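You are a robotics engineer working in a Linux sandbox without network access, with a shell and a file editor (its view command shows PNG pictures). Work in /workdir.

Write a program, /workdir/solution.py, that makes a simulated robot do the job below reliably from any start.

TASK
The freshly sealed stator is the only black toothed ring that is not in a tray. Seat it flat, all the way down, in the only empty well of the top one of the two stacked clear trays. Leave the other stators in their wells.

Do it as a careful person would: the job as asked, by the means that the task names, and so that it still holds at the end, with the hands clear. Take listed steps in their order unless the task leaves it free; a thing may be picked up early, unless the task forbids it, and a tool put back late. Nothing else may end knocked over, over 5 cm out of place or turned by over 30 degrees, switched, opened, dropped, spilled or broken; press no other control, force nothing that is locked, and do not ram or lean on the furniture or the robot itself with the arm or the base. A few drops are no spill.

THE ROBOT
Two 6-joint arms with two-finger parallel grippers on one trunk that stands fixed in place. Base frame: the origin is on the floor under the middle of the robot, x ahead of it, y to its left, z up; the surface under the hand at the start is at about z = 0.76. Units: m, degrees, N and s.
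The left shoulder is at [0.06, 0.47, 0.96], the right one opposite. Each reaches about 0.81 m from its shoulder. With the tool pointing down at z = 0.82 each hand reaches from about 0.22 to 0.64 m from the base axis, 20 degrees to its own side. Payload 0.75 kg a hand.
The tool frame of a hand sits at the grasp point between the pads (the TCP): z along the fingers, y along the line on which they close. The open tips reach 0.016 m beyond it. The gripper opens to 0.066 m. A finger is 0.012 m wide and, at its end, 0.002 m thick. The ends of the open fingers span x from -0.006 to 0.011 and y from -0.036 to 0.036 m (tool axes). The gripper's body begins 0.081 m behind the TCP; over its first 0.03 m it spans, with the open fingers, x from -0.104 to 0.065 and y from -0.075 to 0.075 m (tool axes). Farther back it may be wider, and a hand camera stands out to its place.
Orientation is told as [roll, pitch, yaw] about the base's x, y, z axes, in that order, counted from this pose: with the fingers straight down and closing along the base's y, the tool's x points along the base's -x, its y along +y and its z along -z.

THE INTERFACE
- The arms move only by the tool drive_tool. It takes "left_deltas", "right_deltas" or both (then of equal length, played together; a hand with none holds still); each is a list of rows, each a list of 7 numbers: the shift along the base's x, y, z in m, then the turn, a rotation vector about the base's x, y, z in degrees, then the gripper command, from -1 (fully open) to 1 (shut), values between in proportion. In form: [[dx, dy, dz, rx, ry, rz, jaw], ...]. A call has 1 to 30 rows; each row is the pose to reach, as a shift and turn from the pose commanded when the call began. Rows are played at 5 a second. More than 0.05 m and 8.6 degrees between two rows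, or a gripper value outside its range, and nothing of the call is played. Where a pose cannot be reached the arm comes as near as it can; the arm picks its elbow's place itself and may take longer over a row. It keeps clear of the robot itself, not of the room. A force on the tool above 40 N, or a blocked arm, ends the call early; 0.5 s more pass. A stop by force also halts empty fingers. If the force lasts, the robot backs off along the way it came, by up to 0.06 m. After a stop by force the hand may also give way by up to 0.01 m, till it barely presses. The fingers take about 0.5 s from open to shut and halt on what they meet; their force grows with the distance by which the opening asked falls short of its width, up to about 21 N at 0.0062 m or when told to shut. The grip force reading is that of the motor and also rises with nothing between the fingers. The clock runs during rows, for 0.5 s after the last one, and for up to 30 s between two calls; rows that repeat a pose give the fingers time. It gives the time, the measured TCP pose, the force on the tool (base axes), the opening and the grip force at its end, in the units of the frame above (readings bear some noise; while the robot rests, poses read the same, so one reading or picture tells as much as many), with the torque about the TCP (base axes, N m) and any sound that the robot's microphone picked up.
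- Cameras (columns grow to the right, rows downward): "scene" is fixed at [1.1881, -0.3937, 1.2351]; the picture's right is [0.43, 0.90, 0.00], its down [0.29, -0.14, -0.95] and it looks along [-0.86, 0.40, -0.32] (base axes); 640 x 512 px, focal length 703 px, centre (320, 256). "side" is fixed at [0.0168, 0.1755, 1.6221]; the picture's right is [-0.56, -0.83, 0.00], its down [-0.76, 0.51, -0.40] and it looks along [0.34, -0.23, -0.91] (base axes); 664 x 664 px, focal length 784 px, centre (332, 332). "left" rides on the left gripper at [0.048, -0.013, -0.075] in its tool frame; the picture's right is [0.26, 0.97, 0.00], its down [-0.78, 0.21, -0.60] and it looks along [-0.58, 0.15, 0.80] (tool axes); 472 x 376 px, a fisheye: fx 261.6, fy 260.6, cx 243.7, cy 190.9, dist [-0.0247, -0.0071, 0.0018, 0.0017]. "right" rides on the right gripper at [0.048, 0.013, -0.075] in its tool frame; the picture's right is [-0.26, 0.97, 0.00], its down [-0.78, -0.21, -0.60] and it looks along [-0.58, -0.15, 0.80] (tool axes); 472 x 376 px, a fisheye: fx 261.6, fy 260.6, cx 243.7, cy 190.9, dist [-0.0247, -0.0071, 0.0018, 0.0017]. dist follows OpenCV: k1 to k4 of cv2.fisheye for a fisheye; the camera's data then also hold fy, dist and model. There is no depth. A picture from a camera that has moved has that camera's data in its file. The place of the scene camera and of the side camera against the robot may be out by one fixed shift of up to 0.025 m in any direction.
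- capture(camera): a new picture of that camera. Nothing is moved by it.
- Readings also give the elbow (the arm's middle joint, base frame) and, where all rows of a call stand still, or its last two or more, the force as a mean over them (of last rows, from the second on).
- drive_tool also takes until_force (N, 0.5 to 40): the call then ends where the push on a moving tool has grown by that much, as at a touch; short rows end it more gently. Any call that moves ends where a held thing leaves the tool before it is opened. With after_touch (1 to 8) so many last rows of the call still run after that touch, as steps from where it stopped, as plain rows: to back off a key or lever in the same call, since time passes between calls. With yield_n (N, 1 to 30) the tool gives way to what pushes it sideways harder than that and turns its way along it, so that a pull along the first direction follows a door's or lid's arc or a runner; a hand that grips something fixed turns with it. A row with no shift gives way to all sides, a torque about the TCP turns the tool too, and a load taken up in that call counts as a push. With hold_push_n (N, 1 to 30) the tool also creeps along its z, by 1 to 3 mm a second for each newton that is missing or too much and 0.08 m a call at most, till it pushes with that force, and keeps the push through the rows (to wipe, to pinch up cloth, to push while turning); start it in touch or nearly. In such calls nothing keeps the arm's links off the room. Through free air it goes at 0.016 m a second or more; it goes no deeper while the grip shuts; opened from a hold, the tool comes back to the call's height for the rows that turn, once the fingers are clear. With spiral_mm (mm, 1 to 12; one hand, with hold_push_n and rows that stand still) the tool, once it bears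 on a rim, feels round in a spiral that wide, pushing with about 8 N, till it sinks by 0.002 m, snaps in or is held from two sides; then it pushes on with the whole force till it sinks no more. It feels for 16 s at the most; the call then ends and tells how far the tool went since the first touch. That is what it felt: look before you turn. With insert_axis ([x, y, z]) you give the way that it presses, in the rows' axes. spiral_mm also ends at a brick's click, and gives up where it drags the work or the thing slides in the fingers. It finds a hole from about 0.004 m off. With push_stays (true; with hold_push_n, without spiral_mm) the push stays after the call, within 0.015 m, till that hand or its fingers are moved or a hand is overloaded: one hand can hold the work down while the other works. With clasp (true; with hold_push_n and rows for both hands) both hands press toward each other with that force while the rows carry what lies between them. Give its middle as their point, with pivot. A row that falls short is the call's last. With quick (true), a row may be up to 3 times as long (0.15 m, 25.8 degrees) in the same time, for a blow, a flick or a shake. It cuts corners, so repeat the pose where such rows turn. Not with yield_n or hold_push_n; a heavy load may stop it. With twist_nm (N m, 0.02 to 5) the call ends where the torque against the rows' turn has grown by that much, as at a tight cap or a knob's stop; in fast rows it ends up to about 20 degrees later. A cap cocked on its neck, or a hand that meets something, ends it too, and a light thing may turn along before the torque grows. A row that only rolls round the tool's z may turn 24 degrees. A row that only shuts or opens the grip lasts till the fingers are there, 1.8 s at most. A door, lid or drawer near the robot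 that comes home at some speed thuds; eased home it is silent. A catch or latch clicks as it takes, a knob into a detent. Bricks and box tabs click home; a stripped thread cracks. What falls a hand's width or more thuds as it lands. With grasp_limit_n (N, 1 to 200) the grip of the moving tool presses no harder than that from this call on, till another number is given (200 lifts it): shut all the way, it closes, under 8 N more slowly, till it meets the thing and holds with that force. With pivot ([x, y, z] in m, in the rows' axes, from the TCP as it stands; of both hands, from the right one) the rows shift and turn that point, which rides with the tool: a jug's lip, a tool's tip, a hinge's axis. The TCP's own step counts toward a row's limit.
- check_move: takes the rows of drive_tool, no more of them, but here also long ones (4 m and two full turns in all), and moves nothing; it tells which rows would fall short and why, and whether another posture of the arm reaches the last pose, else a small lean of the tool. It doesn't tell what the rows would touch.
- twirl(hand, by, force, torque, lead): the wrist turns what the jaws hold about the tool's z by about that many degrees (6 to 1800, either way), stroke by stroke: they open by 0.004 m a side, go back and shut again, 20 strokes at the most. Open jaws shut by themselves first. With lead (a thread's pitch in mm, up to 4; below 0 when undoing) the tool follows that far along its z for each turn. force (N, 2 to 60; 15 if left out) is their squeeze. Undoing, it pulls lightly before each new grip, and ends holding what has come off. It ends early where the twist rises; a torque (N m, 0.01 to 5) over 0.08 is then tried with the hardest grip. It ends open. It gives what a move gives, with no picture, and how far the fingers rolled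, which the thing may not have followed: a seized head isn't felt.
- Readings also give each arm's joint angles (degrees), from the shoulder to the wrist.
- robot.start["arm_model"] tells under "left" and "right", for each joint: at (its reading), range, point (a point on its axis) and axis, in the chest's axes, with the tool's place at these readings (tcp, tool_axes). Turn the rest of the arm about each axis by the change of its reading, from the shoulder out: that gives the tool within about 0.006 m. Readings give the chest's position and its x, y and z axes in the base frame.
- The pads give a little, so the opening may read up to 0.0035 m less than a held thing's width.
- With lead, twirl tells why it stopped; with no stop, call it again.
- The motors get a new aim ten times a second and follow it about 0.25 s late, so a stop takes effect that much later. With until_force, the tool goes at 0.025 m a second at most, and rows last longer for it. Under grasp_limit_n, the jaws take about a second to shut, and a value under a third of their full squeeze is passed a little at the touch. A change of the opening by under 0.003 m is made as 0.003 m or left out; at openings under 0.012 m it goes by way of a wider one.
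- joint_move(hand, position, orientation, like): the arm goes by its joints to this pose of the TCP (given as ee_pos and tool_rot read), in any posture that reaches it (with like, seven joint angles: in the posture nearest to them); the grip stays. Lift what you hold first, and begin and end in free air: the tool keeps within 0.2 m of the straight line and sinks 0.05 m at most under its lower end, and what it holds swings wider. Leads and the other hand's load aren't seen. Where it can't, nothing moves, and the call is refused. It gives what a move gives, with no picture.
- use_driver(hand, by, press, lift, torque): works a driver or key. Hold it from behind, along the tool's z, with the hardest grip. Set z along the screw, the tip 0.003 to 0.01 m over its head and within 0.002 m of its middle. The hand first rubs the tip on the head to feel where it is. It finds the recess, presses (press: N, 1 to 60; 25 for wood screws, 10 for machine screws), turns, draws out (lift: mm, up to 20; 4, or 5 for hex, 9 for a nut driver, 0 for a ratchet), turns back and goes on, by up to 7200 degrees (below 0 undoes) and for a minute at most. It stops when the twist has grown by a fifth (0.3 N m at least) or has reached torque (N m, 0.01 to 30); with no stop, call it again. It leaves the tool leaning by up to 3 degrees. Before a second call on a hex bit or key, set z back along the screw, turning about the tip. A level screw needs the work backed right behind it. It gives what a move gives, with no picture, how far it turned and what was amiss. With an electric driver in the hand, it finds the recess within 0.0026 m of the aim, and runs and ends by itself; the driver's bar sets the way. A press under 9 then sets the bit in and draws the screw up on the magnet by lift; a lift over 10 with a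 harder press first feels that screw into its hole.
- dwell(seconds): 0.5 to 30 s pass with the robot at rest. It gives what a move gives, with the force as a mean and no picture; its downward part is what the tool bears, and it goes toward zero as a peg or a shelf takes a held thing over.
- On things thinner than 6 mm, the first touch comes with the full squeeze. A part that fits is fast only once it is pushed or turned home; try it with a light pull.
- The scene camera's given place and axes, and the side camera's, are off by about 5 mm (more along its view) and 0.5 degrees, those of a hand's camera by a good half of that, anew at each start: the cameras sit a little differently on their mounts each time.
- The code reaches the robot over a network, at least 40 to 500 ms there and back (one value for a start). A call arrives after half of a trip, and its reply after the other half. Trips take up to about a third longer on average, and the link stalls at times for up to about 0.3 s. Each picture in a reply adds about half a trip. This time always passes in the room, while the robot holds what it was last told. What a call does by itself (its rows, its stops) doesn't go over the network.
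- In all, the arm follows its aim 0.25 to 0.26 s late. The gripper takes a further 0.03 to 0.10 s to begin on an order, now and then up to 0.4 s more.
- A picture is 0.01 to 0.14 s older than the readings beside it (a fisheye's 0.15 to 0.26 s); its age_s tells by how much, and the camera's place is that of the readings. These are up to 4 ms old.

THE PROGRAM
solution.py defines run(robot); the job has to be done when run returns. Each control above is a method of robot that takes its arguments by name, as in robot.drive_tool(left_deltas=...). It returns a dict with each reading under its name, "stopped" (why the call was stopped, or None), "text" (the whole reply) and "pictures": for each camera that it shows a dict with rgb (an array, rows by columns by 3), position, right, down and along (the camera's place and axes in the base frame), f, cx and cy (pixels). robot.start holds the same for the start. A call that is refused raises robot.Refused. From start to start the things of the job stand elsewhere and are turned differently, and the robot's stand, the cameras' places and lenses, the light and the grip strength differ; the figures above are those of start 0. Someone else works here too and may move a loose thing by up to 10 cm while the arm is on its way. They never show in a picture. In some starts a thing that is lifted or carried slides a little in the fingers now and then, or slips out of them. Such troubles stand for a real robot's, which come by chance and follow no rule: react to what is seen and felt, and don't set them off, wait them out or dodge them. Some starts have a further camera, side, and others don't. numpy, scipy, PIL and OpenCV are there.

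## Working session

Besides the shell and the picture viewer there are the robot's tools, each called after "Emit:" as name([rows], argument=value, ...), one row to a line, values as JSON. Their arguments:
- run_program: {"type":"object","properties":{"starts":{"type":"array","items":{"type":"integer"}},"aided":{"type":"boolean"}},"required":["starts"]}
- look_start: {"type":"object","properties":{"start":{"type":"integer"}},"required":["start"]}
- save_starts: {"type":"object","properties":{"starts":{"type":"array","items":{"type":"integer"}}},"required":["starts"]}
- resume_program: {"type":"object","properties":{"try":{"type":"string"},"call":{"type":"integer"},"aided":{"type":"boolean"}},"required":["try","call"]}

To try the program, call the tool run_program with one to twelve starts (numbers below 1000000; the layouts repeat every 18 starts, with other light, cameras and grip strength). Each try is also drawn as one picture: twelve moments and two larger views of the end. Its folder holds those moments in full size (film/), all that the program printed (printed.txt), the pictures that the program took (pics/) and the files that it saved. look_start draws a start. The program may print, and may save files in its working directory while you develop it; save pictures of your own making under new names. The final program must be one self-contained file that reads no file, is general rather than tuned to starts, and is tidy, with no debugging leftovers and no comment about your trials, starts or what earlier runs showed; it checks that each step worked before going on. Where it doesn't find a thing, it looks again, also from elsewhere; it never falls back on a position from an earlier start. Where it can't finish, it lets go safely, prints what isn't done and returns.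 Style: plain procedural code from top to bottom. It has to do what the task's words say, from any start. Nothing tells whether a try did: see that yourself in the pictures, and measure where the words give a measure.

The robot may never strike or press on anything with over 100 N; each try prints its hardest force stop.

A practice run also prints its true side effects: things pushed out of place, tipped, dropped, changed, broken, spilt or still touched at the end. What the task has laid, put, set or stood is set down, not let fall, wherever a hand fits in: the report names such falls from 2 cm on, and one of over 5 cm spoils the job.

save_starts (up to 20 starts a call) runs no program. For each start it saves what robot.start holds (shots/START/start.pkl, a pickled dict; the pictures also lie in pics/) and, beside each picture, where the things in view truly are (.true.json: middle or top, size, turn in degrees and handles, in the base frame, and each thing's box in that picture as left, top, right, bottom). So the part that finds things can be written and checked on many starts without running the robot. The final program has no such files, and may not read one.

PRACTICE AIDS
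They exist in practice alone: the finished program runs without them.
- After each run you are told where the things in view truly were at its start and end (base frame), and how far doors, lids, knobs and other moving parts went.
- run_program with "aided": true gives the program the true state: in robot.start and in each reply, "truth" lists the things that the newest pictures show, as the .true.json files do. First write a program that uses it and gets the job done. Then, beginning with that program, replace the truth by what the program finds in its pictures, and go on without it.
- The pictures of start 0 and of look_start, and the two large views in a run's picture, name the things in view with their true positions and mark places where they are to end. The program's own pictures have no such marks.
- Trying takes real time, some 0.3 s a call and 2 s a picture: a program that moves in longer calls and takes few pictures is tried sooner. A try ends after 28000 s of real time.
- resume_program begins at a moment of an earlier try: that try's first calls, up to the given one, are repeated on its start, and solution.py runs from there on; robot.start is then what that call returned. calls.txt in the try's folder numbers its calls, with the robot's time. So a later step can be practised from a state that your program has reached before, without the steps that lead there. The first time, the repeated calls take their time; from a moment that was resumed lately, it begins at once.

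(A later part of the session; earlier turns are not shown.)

Emit:
run_program(starts=[100,101,102,103,104,105,106,107,108,109,110,111], aided=true)

```text
start 100: the program ran to its end; ended at 240 s after 132 calls; force stops 0; side effects: tube was pushed out of place; picture: runs/019_start100/film.png
truly, at the start (base frame, m): sealed stator middle [0.374, 0.058, 0.773], turned -111.0 degrees; upper tray empty well top [0.4, -0.104, 0.789], turned -90.0 degrees; bare stator middle [0.29, -0.104, 0.802], turned -90.0 degrees; bare stator middle [0.29, -0.225, 0.802], turned -90.0 degrees; bare stator middle [0.4, -0.223, 0.802], turned -90.0 degrees; bare stator middle [0.288, -0.106, 0.774], turned -109.0 degrees; upper stator tray middle [0.455, -0.224, 0.805], turned -90.0 degrees; lower stator tray middle [0.454, -0.226, 0.778], turned -90.0 degrees; bare stator middle [0.29, -0.343, 0.802], turned -90.0 degrees; bare stator middle [0.51, -0.105, 0.802], turned 160.0 degrees; bare stator middle [0.508, -0.225, 0.802], turned -165.0 degrees; bare stator middle [0.4, -0.343, 0.802], turned -90.0 degrees; nozzle cap middle [0.47, 0.2, 0.784], turned -90.0 degrees; bare stator middle [0.289, -0.346, 0.774], turned 165.0 degrees; bare stator middle [0.508, -0.105, 0.774], turned -7.0 degrees; bare stator middle [0.509, -0.225, 0.774], turned 130.0 degrees
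truly, at the end (base frame, m): sealed stator middle [0.398, -0.102, 0.802], turned 102.0 degrees; upper tray empty well top [0.403, -0.103, 0.789], turned -91.0 degrees; bare stator middle [0.291, -0.102, 0.802], turned -90.0 degrees; bare stator middle [0.291, -0.223, 0.802], turned -90.0 degrees; grooved block middle [0.27, 0.3, 0.765], turned -90.0 degrees; bare stator middle [0.401, -0.222, 0.802], turned -90.0 degrees; bare stator middle [0.289, -0.105, 0.774], turned -109.0 degrees; upper stator tray middle [0.456, -0.223, 0.805], turned -91.0 degrees; bare stator middle [0.512, -0.104, 0.802], turned 160.0 degrees; lower stator tray middle [0.454, -0.225, 0.778], turned -90.0 degrees; bare stator middle [0.509, -0.225, 0.802], turned -165.0 degrees; bare stator middle [0.509, -0.105, 0.774], turned -7.0 degrees; bare stator middle [0.29, -0.341, 0.802], turned -90.0 degrees; rag middle [0.311, 0.499, 0.769], its own corners [[0.231, 0.51, 0.761], [0.24, 0.42, 0.767], [0.399, 0.51, 0.766], [0.377, 0.563, 0.76]], 59% lying open; bare stator middle [0.4, -0.342, 0.802], turned -90.0 degrees; bare stator middle [0.509, -0.225, 0.774], turned 130.0 degrees
  pick_up -> None 
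  pick_up -> held([ 6.4 25.6 12.8] n[-20.   -0.1]) 
STOP t68 in drive/move at [0.3187, 0.0653, 0.8694] F [-3.5, -10.8, -1.5]: stopped in row 7 (right hand): the held thing left the tool; the commanded 
  pick_up -> held([ 5.4 25.7 11.7] n[-18.3  -0.7]) 
STOP t106 in drive/move at [0.4099, -0.0468, 0.886] F [4.3, 4.2, 2.2]: stopped in row 9 (right hand): the held thing left the tool; the commanded 
  pick_up -> held([  3.7 -25.2   9.4] n[-17.5   1.9]) 
  pick_up -> held([ 4.8 25.8  8.6] n[-11.9  -1.1]) 
  is_seated -> True off [-0.6  2.1 -4. ]
Done: the sealed stator lies flat in the well, level with its neighbours.
cpu 50 s

start 101: the program ran to its end; ended at 91 s after 56 calls; force stops 0; side effects: none; picture: runs/019_start101/film.png
truly, at the start (base frame, m): sealed stator middle [0.274, 0.115, 0.773], turned 146.0 degrees; upper tray empty well top [0.4, -0.104, 0.789], turned -90.0 degrees; bare stator middle [0.4, -0.223, 0.802], turned -90.0 degrees; upper stator tray middle [0.454, -0.225, 0.805], turned -90.0 degrees; bare stator middle [0.29, -0.225, 0.802], turned -90.0 degrees; bare stator middle [0.29, -0.104, 0.802], turned -90.0 degrees; bare stator middle [0.508, -0.226, 0.802], turned -165.0 degrees; lower stator tray middle [0.453, -0.226, 0.778], turned -90.0 degrees; bare stator middle [0.4, -0.343, 0.802], turned -90.0 degrees; bare stator middle [0.51, -0.105, 0.802], turned 160.0 degrees; bare stator middle [0.288, -0.106, 0.774], turned -109.0 degrees; bare stator middle [0.29, -0.343, 0.802], turned -90.0 degrees; bare stator middle [0.509, -0.225, 0.774], turned 130.0 degrees; bare stator middle [0.399, -0.346, 0.774], turned -144.0 degrees; bare stator middle [0.508, -0.105, 0.774], turned -7.0 degrees; bare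 stator middle [0.51, -0.345, 0.802], turned 70.0 degrees
truly, at the end (base frame, m): sealed stator middle [0.396, -0.104, 0.802], turned 177.0 degrees; upper tray empty well top [0.401, -0.106, 0.789], turned -90.0 degrees; bare stator middle [0.291, -0.105, 0.802], turned -90.0 degrees; bare stator middle [0.291, -0.226, 0.802], turned -90.0 degrees; bare stator middle [0.288, -0.106, 0.774], turned -109.0 degrees; grooved block middle [0.27, 0.3, 0.765], turned -90.0 degrees; bare stator middle [0.401, -0.224, 0.802], turned -90.0 degrees; upper stator tray middle [0.455, -0.226, 0.805], turned -90.0 degrees; bare stator middle [0.511, -0.106, 0.802], turned 160.0 degrees; lower stator tray middle [0.453, -0.226, 0.778], turned -90.0 degrees; bare stator middle [0.509, -0.226, 0.802], turned -165.0 degrees; bare stator middle [0.508, -0.105, 0.774], turned -7.0 degrees; bare stator middle [0.29, -0.344, 0.802], turned -90.0 degrees; rag middle [0.311, 0.499, 0.769], its own corners [[0.231, 0.51, 0.761], [0.24, 0.42, 0.767], [0.399, 0.51, 0.766], [0.377, 0.562, 0.76]], 59% lying open; bare stator middle [0.4, -0.344, 0.802], turned -90.0 degrees; bare stator middle [0.508, -0.225, 0.774], turned 130.0 degrees
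  pick_up -> held([  2.8 -25.   10.8] n[-0.3  0. ]) 
STOP t34 in drive/move at [0.2913, 0.0659, 0.8222] F [3.4, -5.3, 0.8]: stopped in row 6 (left hand): the held thing left the tool; the commanded p
  pick_up -> held([ 4.8 25.7  9.4] n[-13.9  -0.3]) 
  is_seated -> True off [-2.   2.  -2.6]
Done: the sealed stator lies flat in the well, level with its neighbours.
cpu 24 s

start 102: the program ran to its end; ended at 116 s after 68 calls; force stops 0; side effects: none; picture: runs/019_start102/film.png
truly, at the start (base frame, m): sealed stator middle [0.305, 0.155, 0.773], turned -166.0 degrees; upper tray empty well top [0.45, -0.104, 0.789], turned -90.0 degrees; bare stator middle [0.34, -0.104, 0.802], turned -90.0 degrees; grooved block middle [0.32, 0.3, 0.765], turned -90.0 degrees; bare stator middle [0.34, -0.225, 0.802], turned -90.0 degrees; bare stator middle [0.338, -0.106, 0.774], turned -109.0 degrees; nozzle cap middle [0.52, 0.2, 0.784], turned -90.0 degrees; bare stator middle [0.45, -0.223, 0.802], turned -90.0 degrees; drip pan middle [0.527, 0.26, 0.768], turned -88.0 degrees; upper stator tray middle [0.505, -0.224, 0.805], turned -90.0 degrees; bare stator middle [0.56, -0.105, 0.802], turned 160.0 degrees; lower stator tray middle [0.504, -0.226, 0.778], turned -90.0 degrees; bare stator middle [0.34, -0.343, 0.802], turned -90.0 degrees; bare stator middle [0.558, -0.225, 0.802], turned -165.0 degrees; bare stator middle [0.558, -0.105, 0.774], turned -7.0 degrees; bare stator middle [0.45, -0.343, 0.802], turned -90.0 degrees
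truly, at the end (base frame, m): sealed stator middle [0.452, -0.106, 0.802], turned -128.0 degrees; upper tray empty well top [0.447, -0.105, 0.789], turned -90.0 degrees; bare stator middle [0.338, -0.105, 0.802], turned -89.0 degrees; bare stator middle [0.339, -0.227, 0.802], turned -90.0 degrees; bare stator middle [0.338, -0.106, 0.774], turned -109.0 degrees; bare stator middle [0.449, -0.224, 0.802], turned -90.0 degrees; grooved block middle [0.32, 0.3, 0.765], turned -90.0 degrees; upper stator tray middle [0.503, -0.225, 0.805], turned -90.0 degrees; bare stator middle [0.558, -0.105, 0.802], turned 160.0 degrees; lower stator tray middle [0.503, -0.226, 0.778], turned -90.0 degrees; bare stator middle [0.557, -0.225, 0.802], turned -165.0 degrees; bare stator middle [0.558, -0.105, 0.774], turned -7.0 degrees; bare stator middle [0.34, -0.345, 0.802], turned -90.0 degrees; bare stator middle [0.45, -0.344, 0.802], turned -89.0 degrees; rag middle [0.361, 0.499, 0.769], its own corners [[0.281, 0.51, 0.761], [0.29, 0.42, 0.767], [0.449, 0.51, 0.766], [0.427, 0.563, 0.76]], 59% lying open; bare stator middle [0.559, -0.225, 0.774], turned 130.0 degrees
  pick_up -> held([  2.1 -26.    9.4] n[0.5 0.9]) 
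  pick_up -> held([  5.7 -24.9  11.4] n[-14.6  -0.1]) 
  is_seated -> True off [ 7.3 -0.3 -4.5]
Done: the sealed stator lies flat in the well, level with its neighbours.
cpu 26 s

start 103: the program ran to its end; ended at 78 s after 46 calls; force stops 0; side effects: none; picture: runs/019_start103/film.png
truly, at the start (base frame, m): sealed stator middle [0.268, -0.002, 0.773], turned 123.0 degrees; upper tray empty well top [0.4, -0.154, 0.789], turned -90.0 degrees; bare stator middle [0.29, -0.154, 0.802], turned -90.0 degrees; bare stator middle [0.29, -0.275, 0.802], turned -90.0 degrees; bare stator middle [0.4, -0.273, 0.802], turned -90.0 degrees; bare stator middle [0.288, -0.156, 0.774], turned -109.0 degrees; nozzle cap middle [0.47, 0.15, 0.784], turned -90.0 degrees; upper stator tray middle [0.454, -0.275, 0.805], turned -90.0 degrees; grooved block middle [0.27, 0.25, 0.765], turned -90.0 degrees; bare stator middle [0.29, -0.393, 0.802], turned -90.0 degrees; lower stator tray middle [0.453, -0.276, 0.778], turned -90.0 degrees; bare stator middle [0.51, -0.155, 0.802], turned 160.0 degrees; bare stator middle [0.508, -0.276, 0.802], turned -165.0 degrees; bare stator middle [0.4, -0.393, 0.802], turned -90.0 degrees; drip pan middle [0.478, 0.21, 0.768], turned -89.0 degrees; sealant tube middle [0.562, 0.01, 0.77], turned 0.0 degrees
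truly, at the end (base frame, m): sealed stator middle [0.4, -0.156, 0.802], turned 12.0 degrees; upper tray empty well top [0.398, -0.157, 0.789], turned -90.0 degrees; bare stator middle [0.289, -0.156, 0.802], turned -90.0 degrees; bare stator middle [0.289, -0.277, 0.802], turned -90.0 degrees; bare stator middle [0.399, -0.274, 0.802], turned -90.0 degrees; bare stator middle [0.288, -0.156, 0.774], turned -109.0 degrees; grooved block middle [0.27, 0.25, 0.765], turned -90.0 degrees; upper stator tray middle [0.453, -0.276, 0.805], turned -90.0 degrees; bare stator middle [0.508, -0.155, 0.802], turned 160.0 degrees; rag middle [0.311, 0.449, 0.769], its own corners [[0.231, 0.46, 0.761], [0.24, 0.37, 0.767], [0.399, 0.46, 0.766], [0.377, 0.512, 0.76]], 59% lying open; lower stator tray middle [0.453, -0.276, 0.778], turned -90.0 degrees; bare stator middle [0.507, -0.276, 0.802], turned -165.0 degrees; bare stator middle [0.508, -0.155, 0.774], turned -7.0 degrees; bare stator middle [0.29, -0.395, 0.802], turned -90.0 degrees; bare stator middle [0.4, -0.394, 0.802], turned -90.0 degrees; bare stator middle [0.509, -0.276, 0.774], turned 130.0 degrees
truly, parts that move: test button slides from 0 (shut) to 4 (open) mm: -0 at the start, -0 to -0 on the way, -0 at the end
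  pick_up -> None 
  pick_up -> held([ 4.4 25.2 12.5] n[-11.5   0.3]) 
  is_seated -> True off [ 3.6  0.4 -2.4]
Done: the sealed stator lies flat in the well, level with its neighbours.
cpu 25 s

start 104: the program ran to its end; ended at 98 s after 50 calls; force stops 0; side effects: none; picture: runs/019_start104/film.png
truly, at the start (base frame, m): sealed stator middle [0.271, 0.056, 0.773], turned 83.0 degrees; upper tray empty well top [0.4, -0.154, 0.789], turned -90.0 degrees; nozzle cap middle [0.47, 0.15, 0.784], turned -90.0 degrees; bare stator middle [0.29, -0.275, 0.802], turned -90.0 degrees; bare stator middle [0.4, -0.273, 0.802], turned -90.0 degrees; bare stator middle [0.29, -0.154, 0.802], turned -90.0 degrees; upper stator tray middle [0.454, -0.275, 0.805], turned -90.0 degrees; drip pan middle [0.478, 0.21, 0.768], turned -89.0 degrees; grooved block middle [0.27, 0.25, 0.765], turned -90.0 degrees; sealant tube middle [0.562, 0.01, 0.77], turned 0.0 degrees; bare stator middle [0.288, -0.156, 0.774], turned -109.0 degrees; bare stator middle [0.29, -0.393, 0.802], turned -90.0 degrees; bare stator middle [0.4, -0.393, 0.802], turned -90.0 degrees; lower stator tray middle [0.453, -0.276, 0.778], turned -90.0 degrees; bare stator middle [0.508, -0.276, 0.802], turned -165.0 degrees; bare stator middle [0.51, -0.155, 0.802], turned 160.0 degrees
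truly, at the end (base frame, m): sealed stator middle [0.403, -0.151, 0.802], turned -35.0 degrees; upper tray empty well top [0.4, -0.154, 0.789], turned -90.0 degrees; bare stator middle [0.29, -0.154, 0.802], turned -90.0 degrees; bare stator middle [0.29, -0.275, 0.802], turned -90.0 degrees; grooved block middle [0.27, 0.25, 0.765], turned -90.0 degrees; bare stator middle [0.4, -0.273, 0.802], turned -90.0 degrees; bare stator middle [0.288, -0.156, 0.774], turned -109.0 degrees; upper stator tray middle [0.454, -0.275, 0.805], turned -90.0 degrees; bare stator middle [0.51, -0.155, 0.802], turned 160.0 degrees; rag middle [0.311, 0.449, 0.769], its own corners [[0.231, 0.46, 0.761], [0.24, 0.37, 0.767], [0.399, 0.46, 0.766], [0.377, 0.512, 0.76]], 59% lying open; lower stator tray middle [0.453, -0.276, 0.778], turned -90.0 degrees; bare stator middle [0.508, -0.276, 0.802], turned -165.0 degrees; bare stator middle [0.508, -0.155, 0.774], turned -7.0 degrees; bare stator middle [0.29, -0.393, 0.802], turned -90.0 degrees; bare stator middle [0.4, -0.393, 0.802], turned -90.0 degrees; bare stator middle [0.509, -0.275, 0.774], turned 130.0 degrees
truly, parts that move: test button slides from 0 (shut) to 4 (open) mm: -0 at the start, -0 to -0 on the way, -0 at the end
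  pick_up -> None 
  pick_up -> held([ 2.9 26.1 10.9] n[-2.7 -0.1]) 
  is_seated -> True off [ 4.6  4.  -2.7]
Done: the sealed stator lies flat in the well, level with its neighbours.
cpu 32 s

start 105: the program ran to its end; ended at 126 s after 79 calls; force stops 0; side effects: none; picture: runs/019_start105/film.png
truly, at the start (base frame, m): sealed stator middle [0.251, 0.13, 0.773], turned 118.0 degrees; upper tray empty well top [0.4, -0.054, 0.789], turned -90.0 degrees; bare stator middle [0.29, -0.175, 0.802], turned -90.0 degrees; bare stator middle [0.4, -0.173, 0.802], turned -90.0 degrees; bare stator middle [0.29, -0.054, 0.802], turned -90.0 degrees; upper stator tray middle [0.454, -0.175, 0.805], turned -90.0 degrees; bare stator middle [0.288, -0.056, 0.774], turned -109.0 degrees; bare stator middle [0.29, -0.293, 0.802], turned -90.0 degrees; lower stator tray middle [0.453, -0.176, 0.778], turned -90.0 degrees; bare stator middle [0.4, -0.293, 0.802], turned -90.0 degrees; bare stator middle [0.508, -0.176, 0.802], turned -165.0 degrees; bare stator middle [0.51, -0.055, 0.802], turned 160.0 degrees; bare stator middle [0.289, -0.296, 0.774], turned 165.0 degrees; bare stator middle [0.399, -0.296, 0.774], turned -144.0 degrees; bare stator middle [0.509, -0.175, 0.774], turned 130.0 degrees; nozzle cap middle [0.47, 0.25, 0.784], turned -90.0 degrees
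truly, at the end (base frame, m): sealed stator middle [0.398, -0.054, 0.802], turned 141.0 degrees; upper tray empty well top [0.402, -0.053, 0.789], turned -91.0 degrees; bare stator middle [0.291, -0.053, 0.802], turned -90.0 degrees; bare stator middle [0.291, -0.174, 0.802], turned -90.0 degrees; grooved block middle [0.27, 0.35, 0.765], turned -90.0 degrees; bare stator middle [0.401, -0.172, 0.802], turned -90.0 degrees; bare stator middle [0.289, -0.055, 0.774], turned -109.0 degrees; upper stator tray middle [0.456, -0.174, 0.805], turned -91.0 degrees; bare stator middle [0.511, -0.055, 0.802], turned 160.0 degrees; lower stator tray middle [0.454, -0.175, 0.778], turned -90.0 degrees; bare stator middle [0.509, -0.175, 0.802], turned -165.0 degrees; bare stator middle [0.509, -0.055, 0.774], turned -7.0 degrees; nozzle cap middle [0.47, 0.25, 0.784], turned -90.0 degrees; bare stator middle [0.29, -0.292, 0.802], turned -90.0 degrees; bare stator middle [0.4, -0.292, 0.802], turned -90.0 degrees; bare stator middle [0.509, -0.175, 0.774], turned 130.0 degrees
  pick_up -> None 
  pick_up -> held([  2.7 -26.2  10.8] n[-0.6  0.4]) 
  pick_up -> held([ 5.5 25.1 10.1] n[-19.3   0.4]) 
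  is_seated -> True off [-0.2  0.8 -3.8]
Done: the sealed stator lies flat in the well, level with its neighbours.
cpu 31 s

start 106: the program ran to its end; ended at 66 s after 37 calls; force stops 0; side effects: none; picture: runs/019_start106/film.png
truly, at the start (base frame, m): sealed stator middle [0.268, 0.066, 0.773], turned 35.0 degrees; upper tray empty well top [0.4, -0.154, 0.789], turned -90.0 degrees; bare stator middle [0.4, -0.273, 0.802], turned -90.0 degrees; bare stator middle [0.29, -0.275, 0.802], turned -90.0 degrees; bare stator middle [0.29, -0.154, 0.802], turned -90.0 degrees; upper stator tray middle [0.454, -0.275, 0.805], turned -90.0 degrees; bare stator middle [0.288, -0.156, 0.774], turned -109.0 degrees; lower stator tray middle [0.453, -0.276, 0.778], turned -90.0 degrees; bare stator middle [0.508, -0.276, 0.802], turned -165.0 degrees; bare stator middle [0.4, -0.393, 0.802], turned -90.0 degrees; bare stator middle [0.51, -0.155, 0.802], turned 160.0 degrees; bare stator middle [0.29, -0.393, 0.802], turned -90.0 degrees; bare stator middle [0.509, -0.275, 0.774], turned 130.0 degrees; nozzle cap middle [0.47, 0.15, 0.784], turned -90.0 degrees; bare stator middle [0.399, -0.396, 0.774], turned -144.0 degrees; bare stator middle [0.508, -0.155, 0.774], turned -7.0 degrees
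truly, at the end (base frame, m): sealed stator middle [0.4, -0.154, 0.802], turned -35.0 degrees; upper tray empty well top [0.398, -0.156, 0.789], turned -90.0 degrees; bare stator middle [0.289, -0.155, 0.802], turned -90.0 degrees; bare stator middle [0.289, -0.277, 0.802], turned -90.0 degrees; bare stator middle [0.399, -0.274, 0.802], turned -90.0 degrees; grooved block middle [0.27, 0.25, 0.765], turned -90.0 degrees; bare stator middle [0.288, -0.156, 0.774], turned -109.0 degrees; upper stator tray middle [0.453, -0.276, 0.805], turned -90.0 degrees; bare stator middle [0.509, -0.155, 0.802], turned 160.0 degrees; rag middle [0.311, 0.449, 0.769], its own corners [[0.231, 0.46, 0.761], [0.24, 0.37, 0.767], [0.399, 0.46, 0.766], [0.377, 0.512, 0.76]], 59% lying open; lower stator tray middle [0.453, -0.276, 0.778], turned -90.0 degrees; bare stator middle [0.507, -0.276, 0.802], turned -165.0 degrees; bare stator middle [0.508, -0.155, 0.774], turned -7.0 degrees; bare stator middle [0.29, -0.395, 0.802], turned -90.0 degrees; bare stator middle [0.4, -0.394, 0.802], turned -90.0 degrees; bare stator middle [0.509, -0.275, 0.774], turned 130.0 degrees
truly, parts that move: test button slides from 0 (shut) to 4 (open) mm: -0 at the start, -0 to -0 on the way, -0 at the end
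  pick_up -> held([ 4.6 25.2 12. ] n[-11.7   0.1]) 
  is_seated -> True off [ 3.9  1.6 -2.9]
Done: the sealed stator lies flat in the well, level with its neighbours.
cpu 18 s

start 107: the program ran to its end; ended at 55 s after 34 calls; force stops 0; side effects: none; picture: runs/019_start107/film.png
truly, at the start (base frame, m): sealed stator middle [0.288, 0.084, 0.773], turned 28.0 degrees; upper tray empty well top [0.4, -0.104, 0.789], turned -90.0 degrees; bare stator middle [0.4, -0.223, 0.802], turned -90.0 degrees; bare stator middle [0.29, -0.225, 0.802], turned -90.0 degrees; upper stator tray middle [0.454, -0.225, 0.805], turned -90.0 degrees; nozzle cap middle [0.47, 0.2, 0.784], turned -90.0 degrees; bare stator middle [0.29, -0.104, 0.802], turned -90.0 degrees; bare stator middle [0.4, -0.343, 0.802], turned -90.0 degrees; bare stator middle [0.508, -0.226, 0.802], turned -165.0 degrees; lower stator tray middle [0.453, -0.226, 0.778], turned -90.0 degrees; bare stator middle [0.29, -0.343, 0.802], turned -90.0 degrees; bare stator middle [0.288, -0.106, 0.774], turned -109.0 degrees; bare stator middle [0.51, -0.105, 0.802], turned 160.0 degrees; bare stator middle [0.399, -0.346, 0.774], turned -144.0 degrees; bare stator middle [0.509, -0.225, 0.774], turned 130.0 degrees; grooved block middle [0.27, 0.3, 0.765], turned -90.0 degrees
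truly, at the end (base frame, m): sealed stator middle [0.397, -0.102, 0.802], turned 32.0 degrees; upper tray empty well top [0.4, -0.105, 0.789], turned -90.0 degrees; bare stator middle [0.29, -0.104, 0.802], turned -90.0 degrees; grooved block middle [0.27, 0.3, 0.765], turned -90.0 degrees; bare stator middle [0.29, -0.225, 0.802], turned -90.0 degrees; bare stator middle [0.288, -0.106, 0.774], turned -109.0 degrees; bare stator middle [0.4, -0.223, 0.802], turned -90.0 degrees; upper stator tray middle [0.455, -0.225, 0.805], turned -90.0 degrees; bare stator middle [0.51, -0.105, 0.802], turned 160.0 degrees; lower stator tray middle [0.453, -0.226, 0.778], turned -90.0 degrees; bare stator middle [0.508, -0.226, 0.802], turned -165.0 degrees; bare stator middle [0.508, -0.105, 0.774], turned -7.0 degrees; rag middle [0.311, 0.499, 0.769], its own corners [[0.231, 0.51, 0.761], [0.24, 0.42, 0.767], [0.399, 0.51, 0.766], [0.377, 0.562, 0.76]], 59% lying open; bare stator middle [0.29, -0.343, 0.802], turned -90.0 degrees; nozzle cap middle [0.47, 0.2, 0.784], turned -90.0 degrees; bare stator middle [0.4, -0.343, 0.802], turned -90.0 degrees
  pick_up -> held([ 4.7 25.4  8.6] n[-15.5  -0.7]) 
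  is_seated -> True off [-0.5  3.2 -2.7]
Done: the sealed stator lies flat in the well, level with its neighbours.
cpu 18 s

start 108: the program ran to its end; ended at 79 s after 48 calls; force stops 0; side effects: none; picture: runs/019_start108/film.png
truly, at the start (base frame, m): sealed stator middle [0.267, 0.091, 0.773], turned -167.0 degrees; upper tray empty well top [0.4, -0.104, 0.789], turned -90.0 degrees; bare stator middle [0.4, -0.223, 0.802], turned -90.0 degrees; upper stator tray middle [0.454, -0.225, 0.805], turned -90.0 degrees; bare stator middle [0.29, -0.225, 0.802], turned -90.0 degrees; bare stator middle [0.29, -0.104, 0.802], turned -90.0 degrees; bare stator middle [0.508, -0.226, 0.802], turned -165.0 degrees; lower stator tray middle [0.453, -0.226, 0.778], turned -90.0 degrees; bare stator middle [0.4, -0.343, 0.802], turned -90.0 degrees; bare stator middle [0.29, -0.343, 0.802], turned -90.0 degrees; bare stator middle [0.51, -0.105, 0.802], turned 160.0 degrees; bare stator middle [0.288, -0.106, 0.774], turned -109.0 degrees; bare stator middle [0.509, -0.225, 0.774], turned 130.0 degrees; bare stator middle [0.399, -0.346, 0.774], turned -144.0 degrees; bare stator middle [0.51, -0.345, 0.802], turned 70.0 degrees; bare stator middle [0.289, -0.346, 0.774], turned 165.0 degrees
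truly, at the end (base frame, m): sealed stator middle [0.4, -0.103, 0.802], turned -119.0 degrees; upper tray empty well top [0.403, -0.103, 0.789], turned -91.0 degrees; bare stator middle [0.292, -0.101, 0.802], turned -90.0 degrees; grooved block middle [0.27, 0.3, 0.765], turned -90.0 degrees; bare stator middle [0.291, -0.223, 0.802], turned -90.0 degrees; bare stator middle [0.289, -0.105, 0.774], turned -109.0 degrees; bare stator middle [0.401, -0.222, 0.802], turned -91.0 degrees; upper stator tray middle [0.456, -0.223, 0.805], turned -91.0 degrees; bare stator middle [0.512, -0.104, 0.802], turned 160.0 degrees; lower stator tray middle [0.454, -0.225, 0.778], turned -90.0 degrees; bare stator middle [0.51, -0.225, 0.802], turned -165.0 degrees; rag middle [0.311, 0.499, 0.769], its own corners [[0.231, 0.51, 0.761], [0.24, 0.42, 0.767], [0.399, 0.51, 0.766], [0.377, 0.562, 0.76]], 59% lying open; bare stator middle [0.509, -0.105, 0.774], turned -7.0 degrees; bare stator middle [0.29, -0.341, 0.802], turned -90.0 degrees; bare stator middle [0.4, -0.342, 0.802], turned -91.0 degrees; nozzle cap middle [0.47, 0.2, 0.784], turned -90.0 degrees
truly, parts that move: test button slides from 0 (shut) to 4 (open) mm: -0 at the start, -0 to -0 on the way, -0 at the end
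  pick_up -> None 
  pick_up -> held([ 4.5 25.7 10.7] n[-13.9  -0.4]) 
  is_seated -> True off [ 0.7  0.5 -3.9]
Done: the sealed stator lies flat in the well, level with its neighbours.
cpu 27 s

start 109: the program ran to its end; ended at 72 s after 39 calls; force stops 0; side effects: none; picture: runs/019_start109/film.png
truly, at the start (base frame, m): sealed stator middle [0.294, 0.05, 0.773], turned 56.0 degrees; upper tray empty well top [0.45, -0.104, 0.789], turned -90.0 degrees; bare stator middle [0.34, -0.225, 0.802], turned -90.0 degrees; bare stator middle [0.34, -0.104, 0.802], turned -90.0 degrees; nozzle cap middle [0.52, 0.2, 0.784], turned -90.0 degrees; bare stator middle [0.45, -0.223, 0.802], turned -90.0 degrees; grooved block middle [0.32, 0.3, 0.765], turned -90.0 degrees; bare stator middle [0.338, -0.106, 0.774], turned -109.0 degrees; bare stator middle [0.34, -0.343, 0.802], turned -90.0 degrees; upper stator tray middle [0.504, -0.225, 0.805], turned -90.0 degrees; bare stator middle [0.45, -0.343, 0.802], turned -90.0 degrees; bare stator middle [0.339, -0.346, 0.774], turned 165.0 degrees; drip pan middle [0.528, 0.26, 0.768], turned -89.0 degrees; lower stator tray middle [0.503, -0.226, 0.778], turned -90.0 degrees; bare stator middle [0.558, -0.226, 0.802], turned -165.0 degrees; bare stator middle [0.449, -0.346, 0.774], turned -144.0 degrees
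truly, at the end (base frame, m): sealed stator middle [0.454, -0.103, 0.802], turned -32.0 degrees; upper tray empty well top [0.45, -0.104, 0.789], turned -90.0 degrees; bare stator middle [0.34, -0.104, 0.802], turned -90.0 degrees; bare stator middle [0.34, -0.225, 0.802], turned -90.0 degrees; bare stator middle [0.45, -0.223, 0.802], turned -90.0 degrees; bare stator middle [0.338, -0.106, 0.774], turned -109.0 degrees; grooved block middle [0.32, 0.3, 0.765], turned -90.0 degrees; upper stator tray middle [0.505, -0.225, 0.805], turned -90.0 degrees; bare stator middle [0.56, -0.105, 0.802], turned 160.0 degrees; lower stator tray middle [0.503, -0.226, 0.778], turned -90.0 degrees; bare stator middle [0.558, -0.225, 0.802], turned -165.0 degrees; bare stator middle [0.558, -0.105, 0.774], turned -7.0 degrees; bare stator middle [0.34, -0.343, 0.802], turned -90.0 degrees; bare stator middle [0.45, -0.343, 0.802], turned -90.0 degrees; bare stator middle [0.559, -0.225, 0.774], turned 130.0 degrees; rag middle [0.361, 0.499, 0.769], its own corners [[0.281, 0.51, 0.761], [0.29, 0.42, 0.767], [0.449, 0.51, 0.766], [0.427, 0.562, 0.76]], 59% lying open
  pick_up -> held([ 4.9 25.6 12.3] n[-14.3  -0.4]) 
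  is_seated -> True off [ 6.3  2.2 -2.8]
Done: the sealed stator lies flat in the well, level with its neighbours.
cpu 22 s

start 110: the program ran to its end; ended at 111 s after 64 calls; force stops 0; side effects: none; picture: runs/019_start110/film.png
truly, at the start (base frame, m): sealed stator middle [0.378, 0.071, 0.773], turned 70.0 degrees; upper tray empty well top [0.4, -0.104, 0.789], turned -90.0 degrees; bare stator middle [0.29, -0.104, 0.802], turned -90.0 degrees; bare stator middle [0.29, -0.225, 0.802], turned -90.0 degrees; bare stator middle [0.4, -0.223, 0.802], turned -90.0 degrees; bare stator middle [0.288, -0.106, 0.774], turned -109.0 degrees; upper stator tray middle [0.454, -0.225, 0.805], turned -90.0 degrees; bare stator middle [0.51, -0.105, 0.802], turned 160.0 degrees; lower stator tray middle [0.453, -0.226, 0.778], turned -90.0 degrees; nozzle cap middle [0.47, 0.2, 0.784], turned -90.0 degrees; bare stator middle [0.508, -0.226, 0.802], turned -165.0 degrees; bare stator middle [0.29, -0.343, 0.802], turned -90.0 degrees; bare stator middle [0.4, -0.343, 0.802], turned -90.0 degrees; bare stator middle [0.508, -0.105, 0.774], turned -7.0 degrees; bare stator middle [0.509, -0.225, 0.774], turned 130.0 degrees; bare stator middle [0.289, -0.346, 0.774], turned 165.0 degrees
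truly, at the end (base frame, m): sealed stator middle [0.399, -0.103, 0.802], turned -29.0 degrees; upper tray empty well top [0.398, -0.106, 0.789], turned -90.0 degrees; bare stator middle [0.289, -0.105, 0.802], turned -90.0 degrees; bare stator middle [0.289, -0.227, 0.802], turned -90.0 degrees; grooved block middle [0.27, 0.3, 0.765], turned -90.0 degrees; bare stator middle [0.288, -0.106, 0.774], turned -109.0 degrees; bare stator middle [0.399, -0.224, 0.802], turned -90.0 degrees; upper stator tray middle [0.454, -0.226, 0.805], turned -90.0 degrees; bare stator middle [0.509, -0.105, 0.802], turned 160.0 degrees; lower stator tray middle [0.453, -0.226, 0.778], turned -90.0 degrees; bare stator middle [0.508, -0.226, 0.802], turned -165.0 degrees; bare stator middle [0.508, -0.105, 0.774], turned -7.0 degrees; bare stator middle [0.29, -0.345, 0.802], turned -90.0 degrees; rag middle [0.311, 0.499, 0.769], its own corners [[0.231, 0.51, 0.761], [0.24, 0.42, 0.767], [0.399, 0.51, 0.766], [0.377, 0.562, 0.76]], 59% lying open; bare stator middle [0.4, -0.344, 0.802], turned -90.0 degrees; bare stator middle [0.509, -0.225, 0.774], turned 130.0 degrees
  pick_up -> held([  3.  -25.5  10.1] n[ 0.2 -0.8]) 
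  pick_up -> held([ 4.6 25.8 12.6] n[-7.6  0.3]) 
  is_seated -> True off [ 2.5  2.3 -3.1]
Done: the sealed stator lies flat in the well, level with its neighbours.
cpu 25 s

start 111: the program ran to its end; ended at 160 s after 103 calls; force stops 0; side effects: none; picture: runs/019_start111/film.png
truly, at the start (base frame, m): sealed stator middle [0.3, 0.08, 0.773], turned 14.0 degrees; upper tray empty well top [0.45, -0.104, 0.789], turned -90.0 degrees; bare stator middle [0.34, -0.104, 0.802], turned -90.0 degrees; bare stator middle [0.34, -0.225, 0.802], turned -90.0 degrees; bare stator middle [0.338, -0.106, 0.774], turned -109.0 degrees; bare stator middle [0.45, -0.223, 0.802], turned -90.0 degrees; bare stator middle [0.34, -0.343, 0.802], turned -90.0 degrees; upper stator tray middle [0.504, -0.225, 0.805], turned -90.0 degrees; nozzle cap middle [0.52, 0.2, 0.784], turned -90.0 degrees; grooved block middle [0.32, 0.3, 0.765], turned -90.0 degrees; lower stator tray middle [0.503, -0.226, 0.778], turned -90.0 degrees; bare stator middle [0.339, -0.346, 0.774], turned 165.0 degrees; bare stator middle [0.45, -0.343, 0.802], turned -90.0 degrees; bare stator middle [0.56, -0.105, 0.802], turned 160.0 degrees; bare stator middle [0.558, -0.226, 0.802], turned -165.0 degrees; bare stator middle [0.449, -0.346, 0.774], turned -144.0 degrees
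truly, at the end (base frame, m): sealed stator middle [0.452, -0.109, 0.802], turned -77.0 degrees; upper tray empty well top [0.448, -0.107, 0.789], turned -90.0 degrees; bare stator middle [0.338, -0.106, 0.802], turned -89.0 degrees; grooved block middle [0.32, 0.3, 0.765], turned -90.0 degrees; bare stator middle [0.339, -0.228, 0.802], turned -89.0 degrees; bare stator middle [0.449, -0.225, 0.802], turned -89.0 degrees; bare stator middle [0.338, -0.106, 0.774], turned -109.0 degrees; upper stator tray middle [0.504, -0.226, 0.805], turned -90.0 degrees; bare stator middle [0.558, -0.106, 0.802], turned 161.0 degrees; lower stator tray middle [0.503, -0.226, 0.778], turned -90.0 degrees; bare stator middle [0.557, -0.226, 0.802], turned -164.0 degrees; bare stator middle [0.558, -0.105, 0.774], turned -7.0 degrees; bare stator middle [0.34, -0.346, 0.802], turned -90.0 degrees; rag middle [0.361, 0.499, 0.769], its own corners [[0.281, 0.51, 0.761], [0.29, 0.42, 0.767], [0.449, 0.51, 0.766], [0.427, 0.562, 0.76]], 59% lying open; bare stator middle [0.559, -0.226, 0.774], turned 130.0 degrees; bare stator middle [0.45, -0.345, 0.802], turned -89.0 degrees
  pick_up -> held([  3.5 -25.6  10.4] n[-3.7 -1.9]) 
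STOP t56 in drive/move at [0.2976, 0.1106, 0.8225] F [-0.2, 3.4, -0.4]: stopped in row 4 (left hand): the held thing left the tool; the commanded p
  pick_up -> held([  3.4 -25.6   8.9] n[-2.8 -1.4]) 
  pick_up -> held([ 4.7 25.7 11.1] n[-12.4  -0.3]) 
  is_seated -> True off [ 7.3 -2.9 -4.2]
Done: the sealed stator lies flat in the well, level with its neighbours.
cpu 36 s
```

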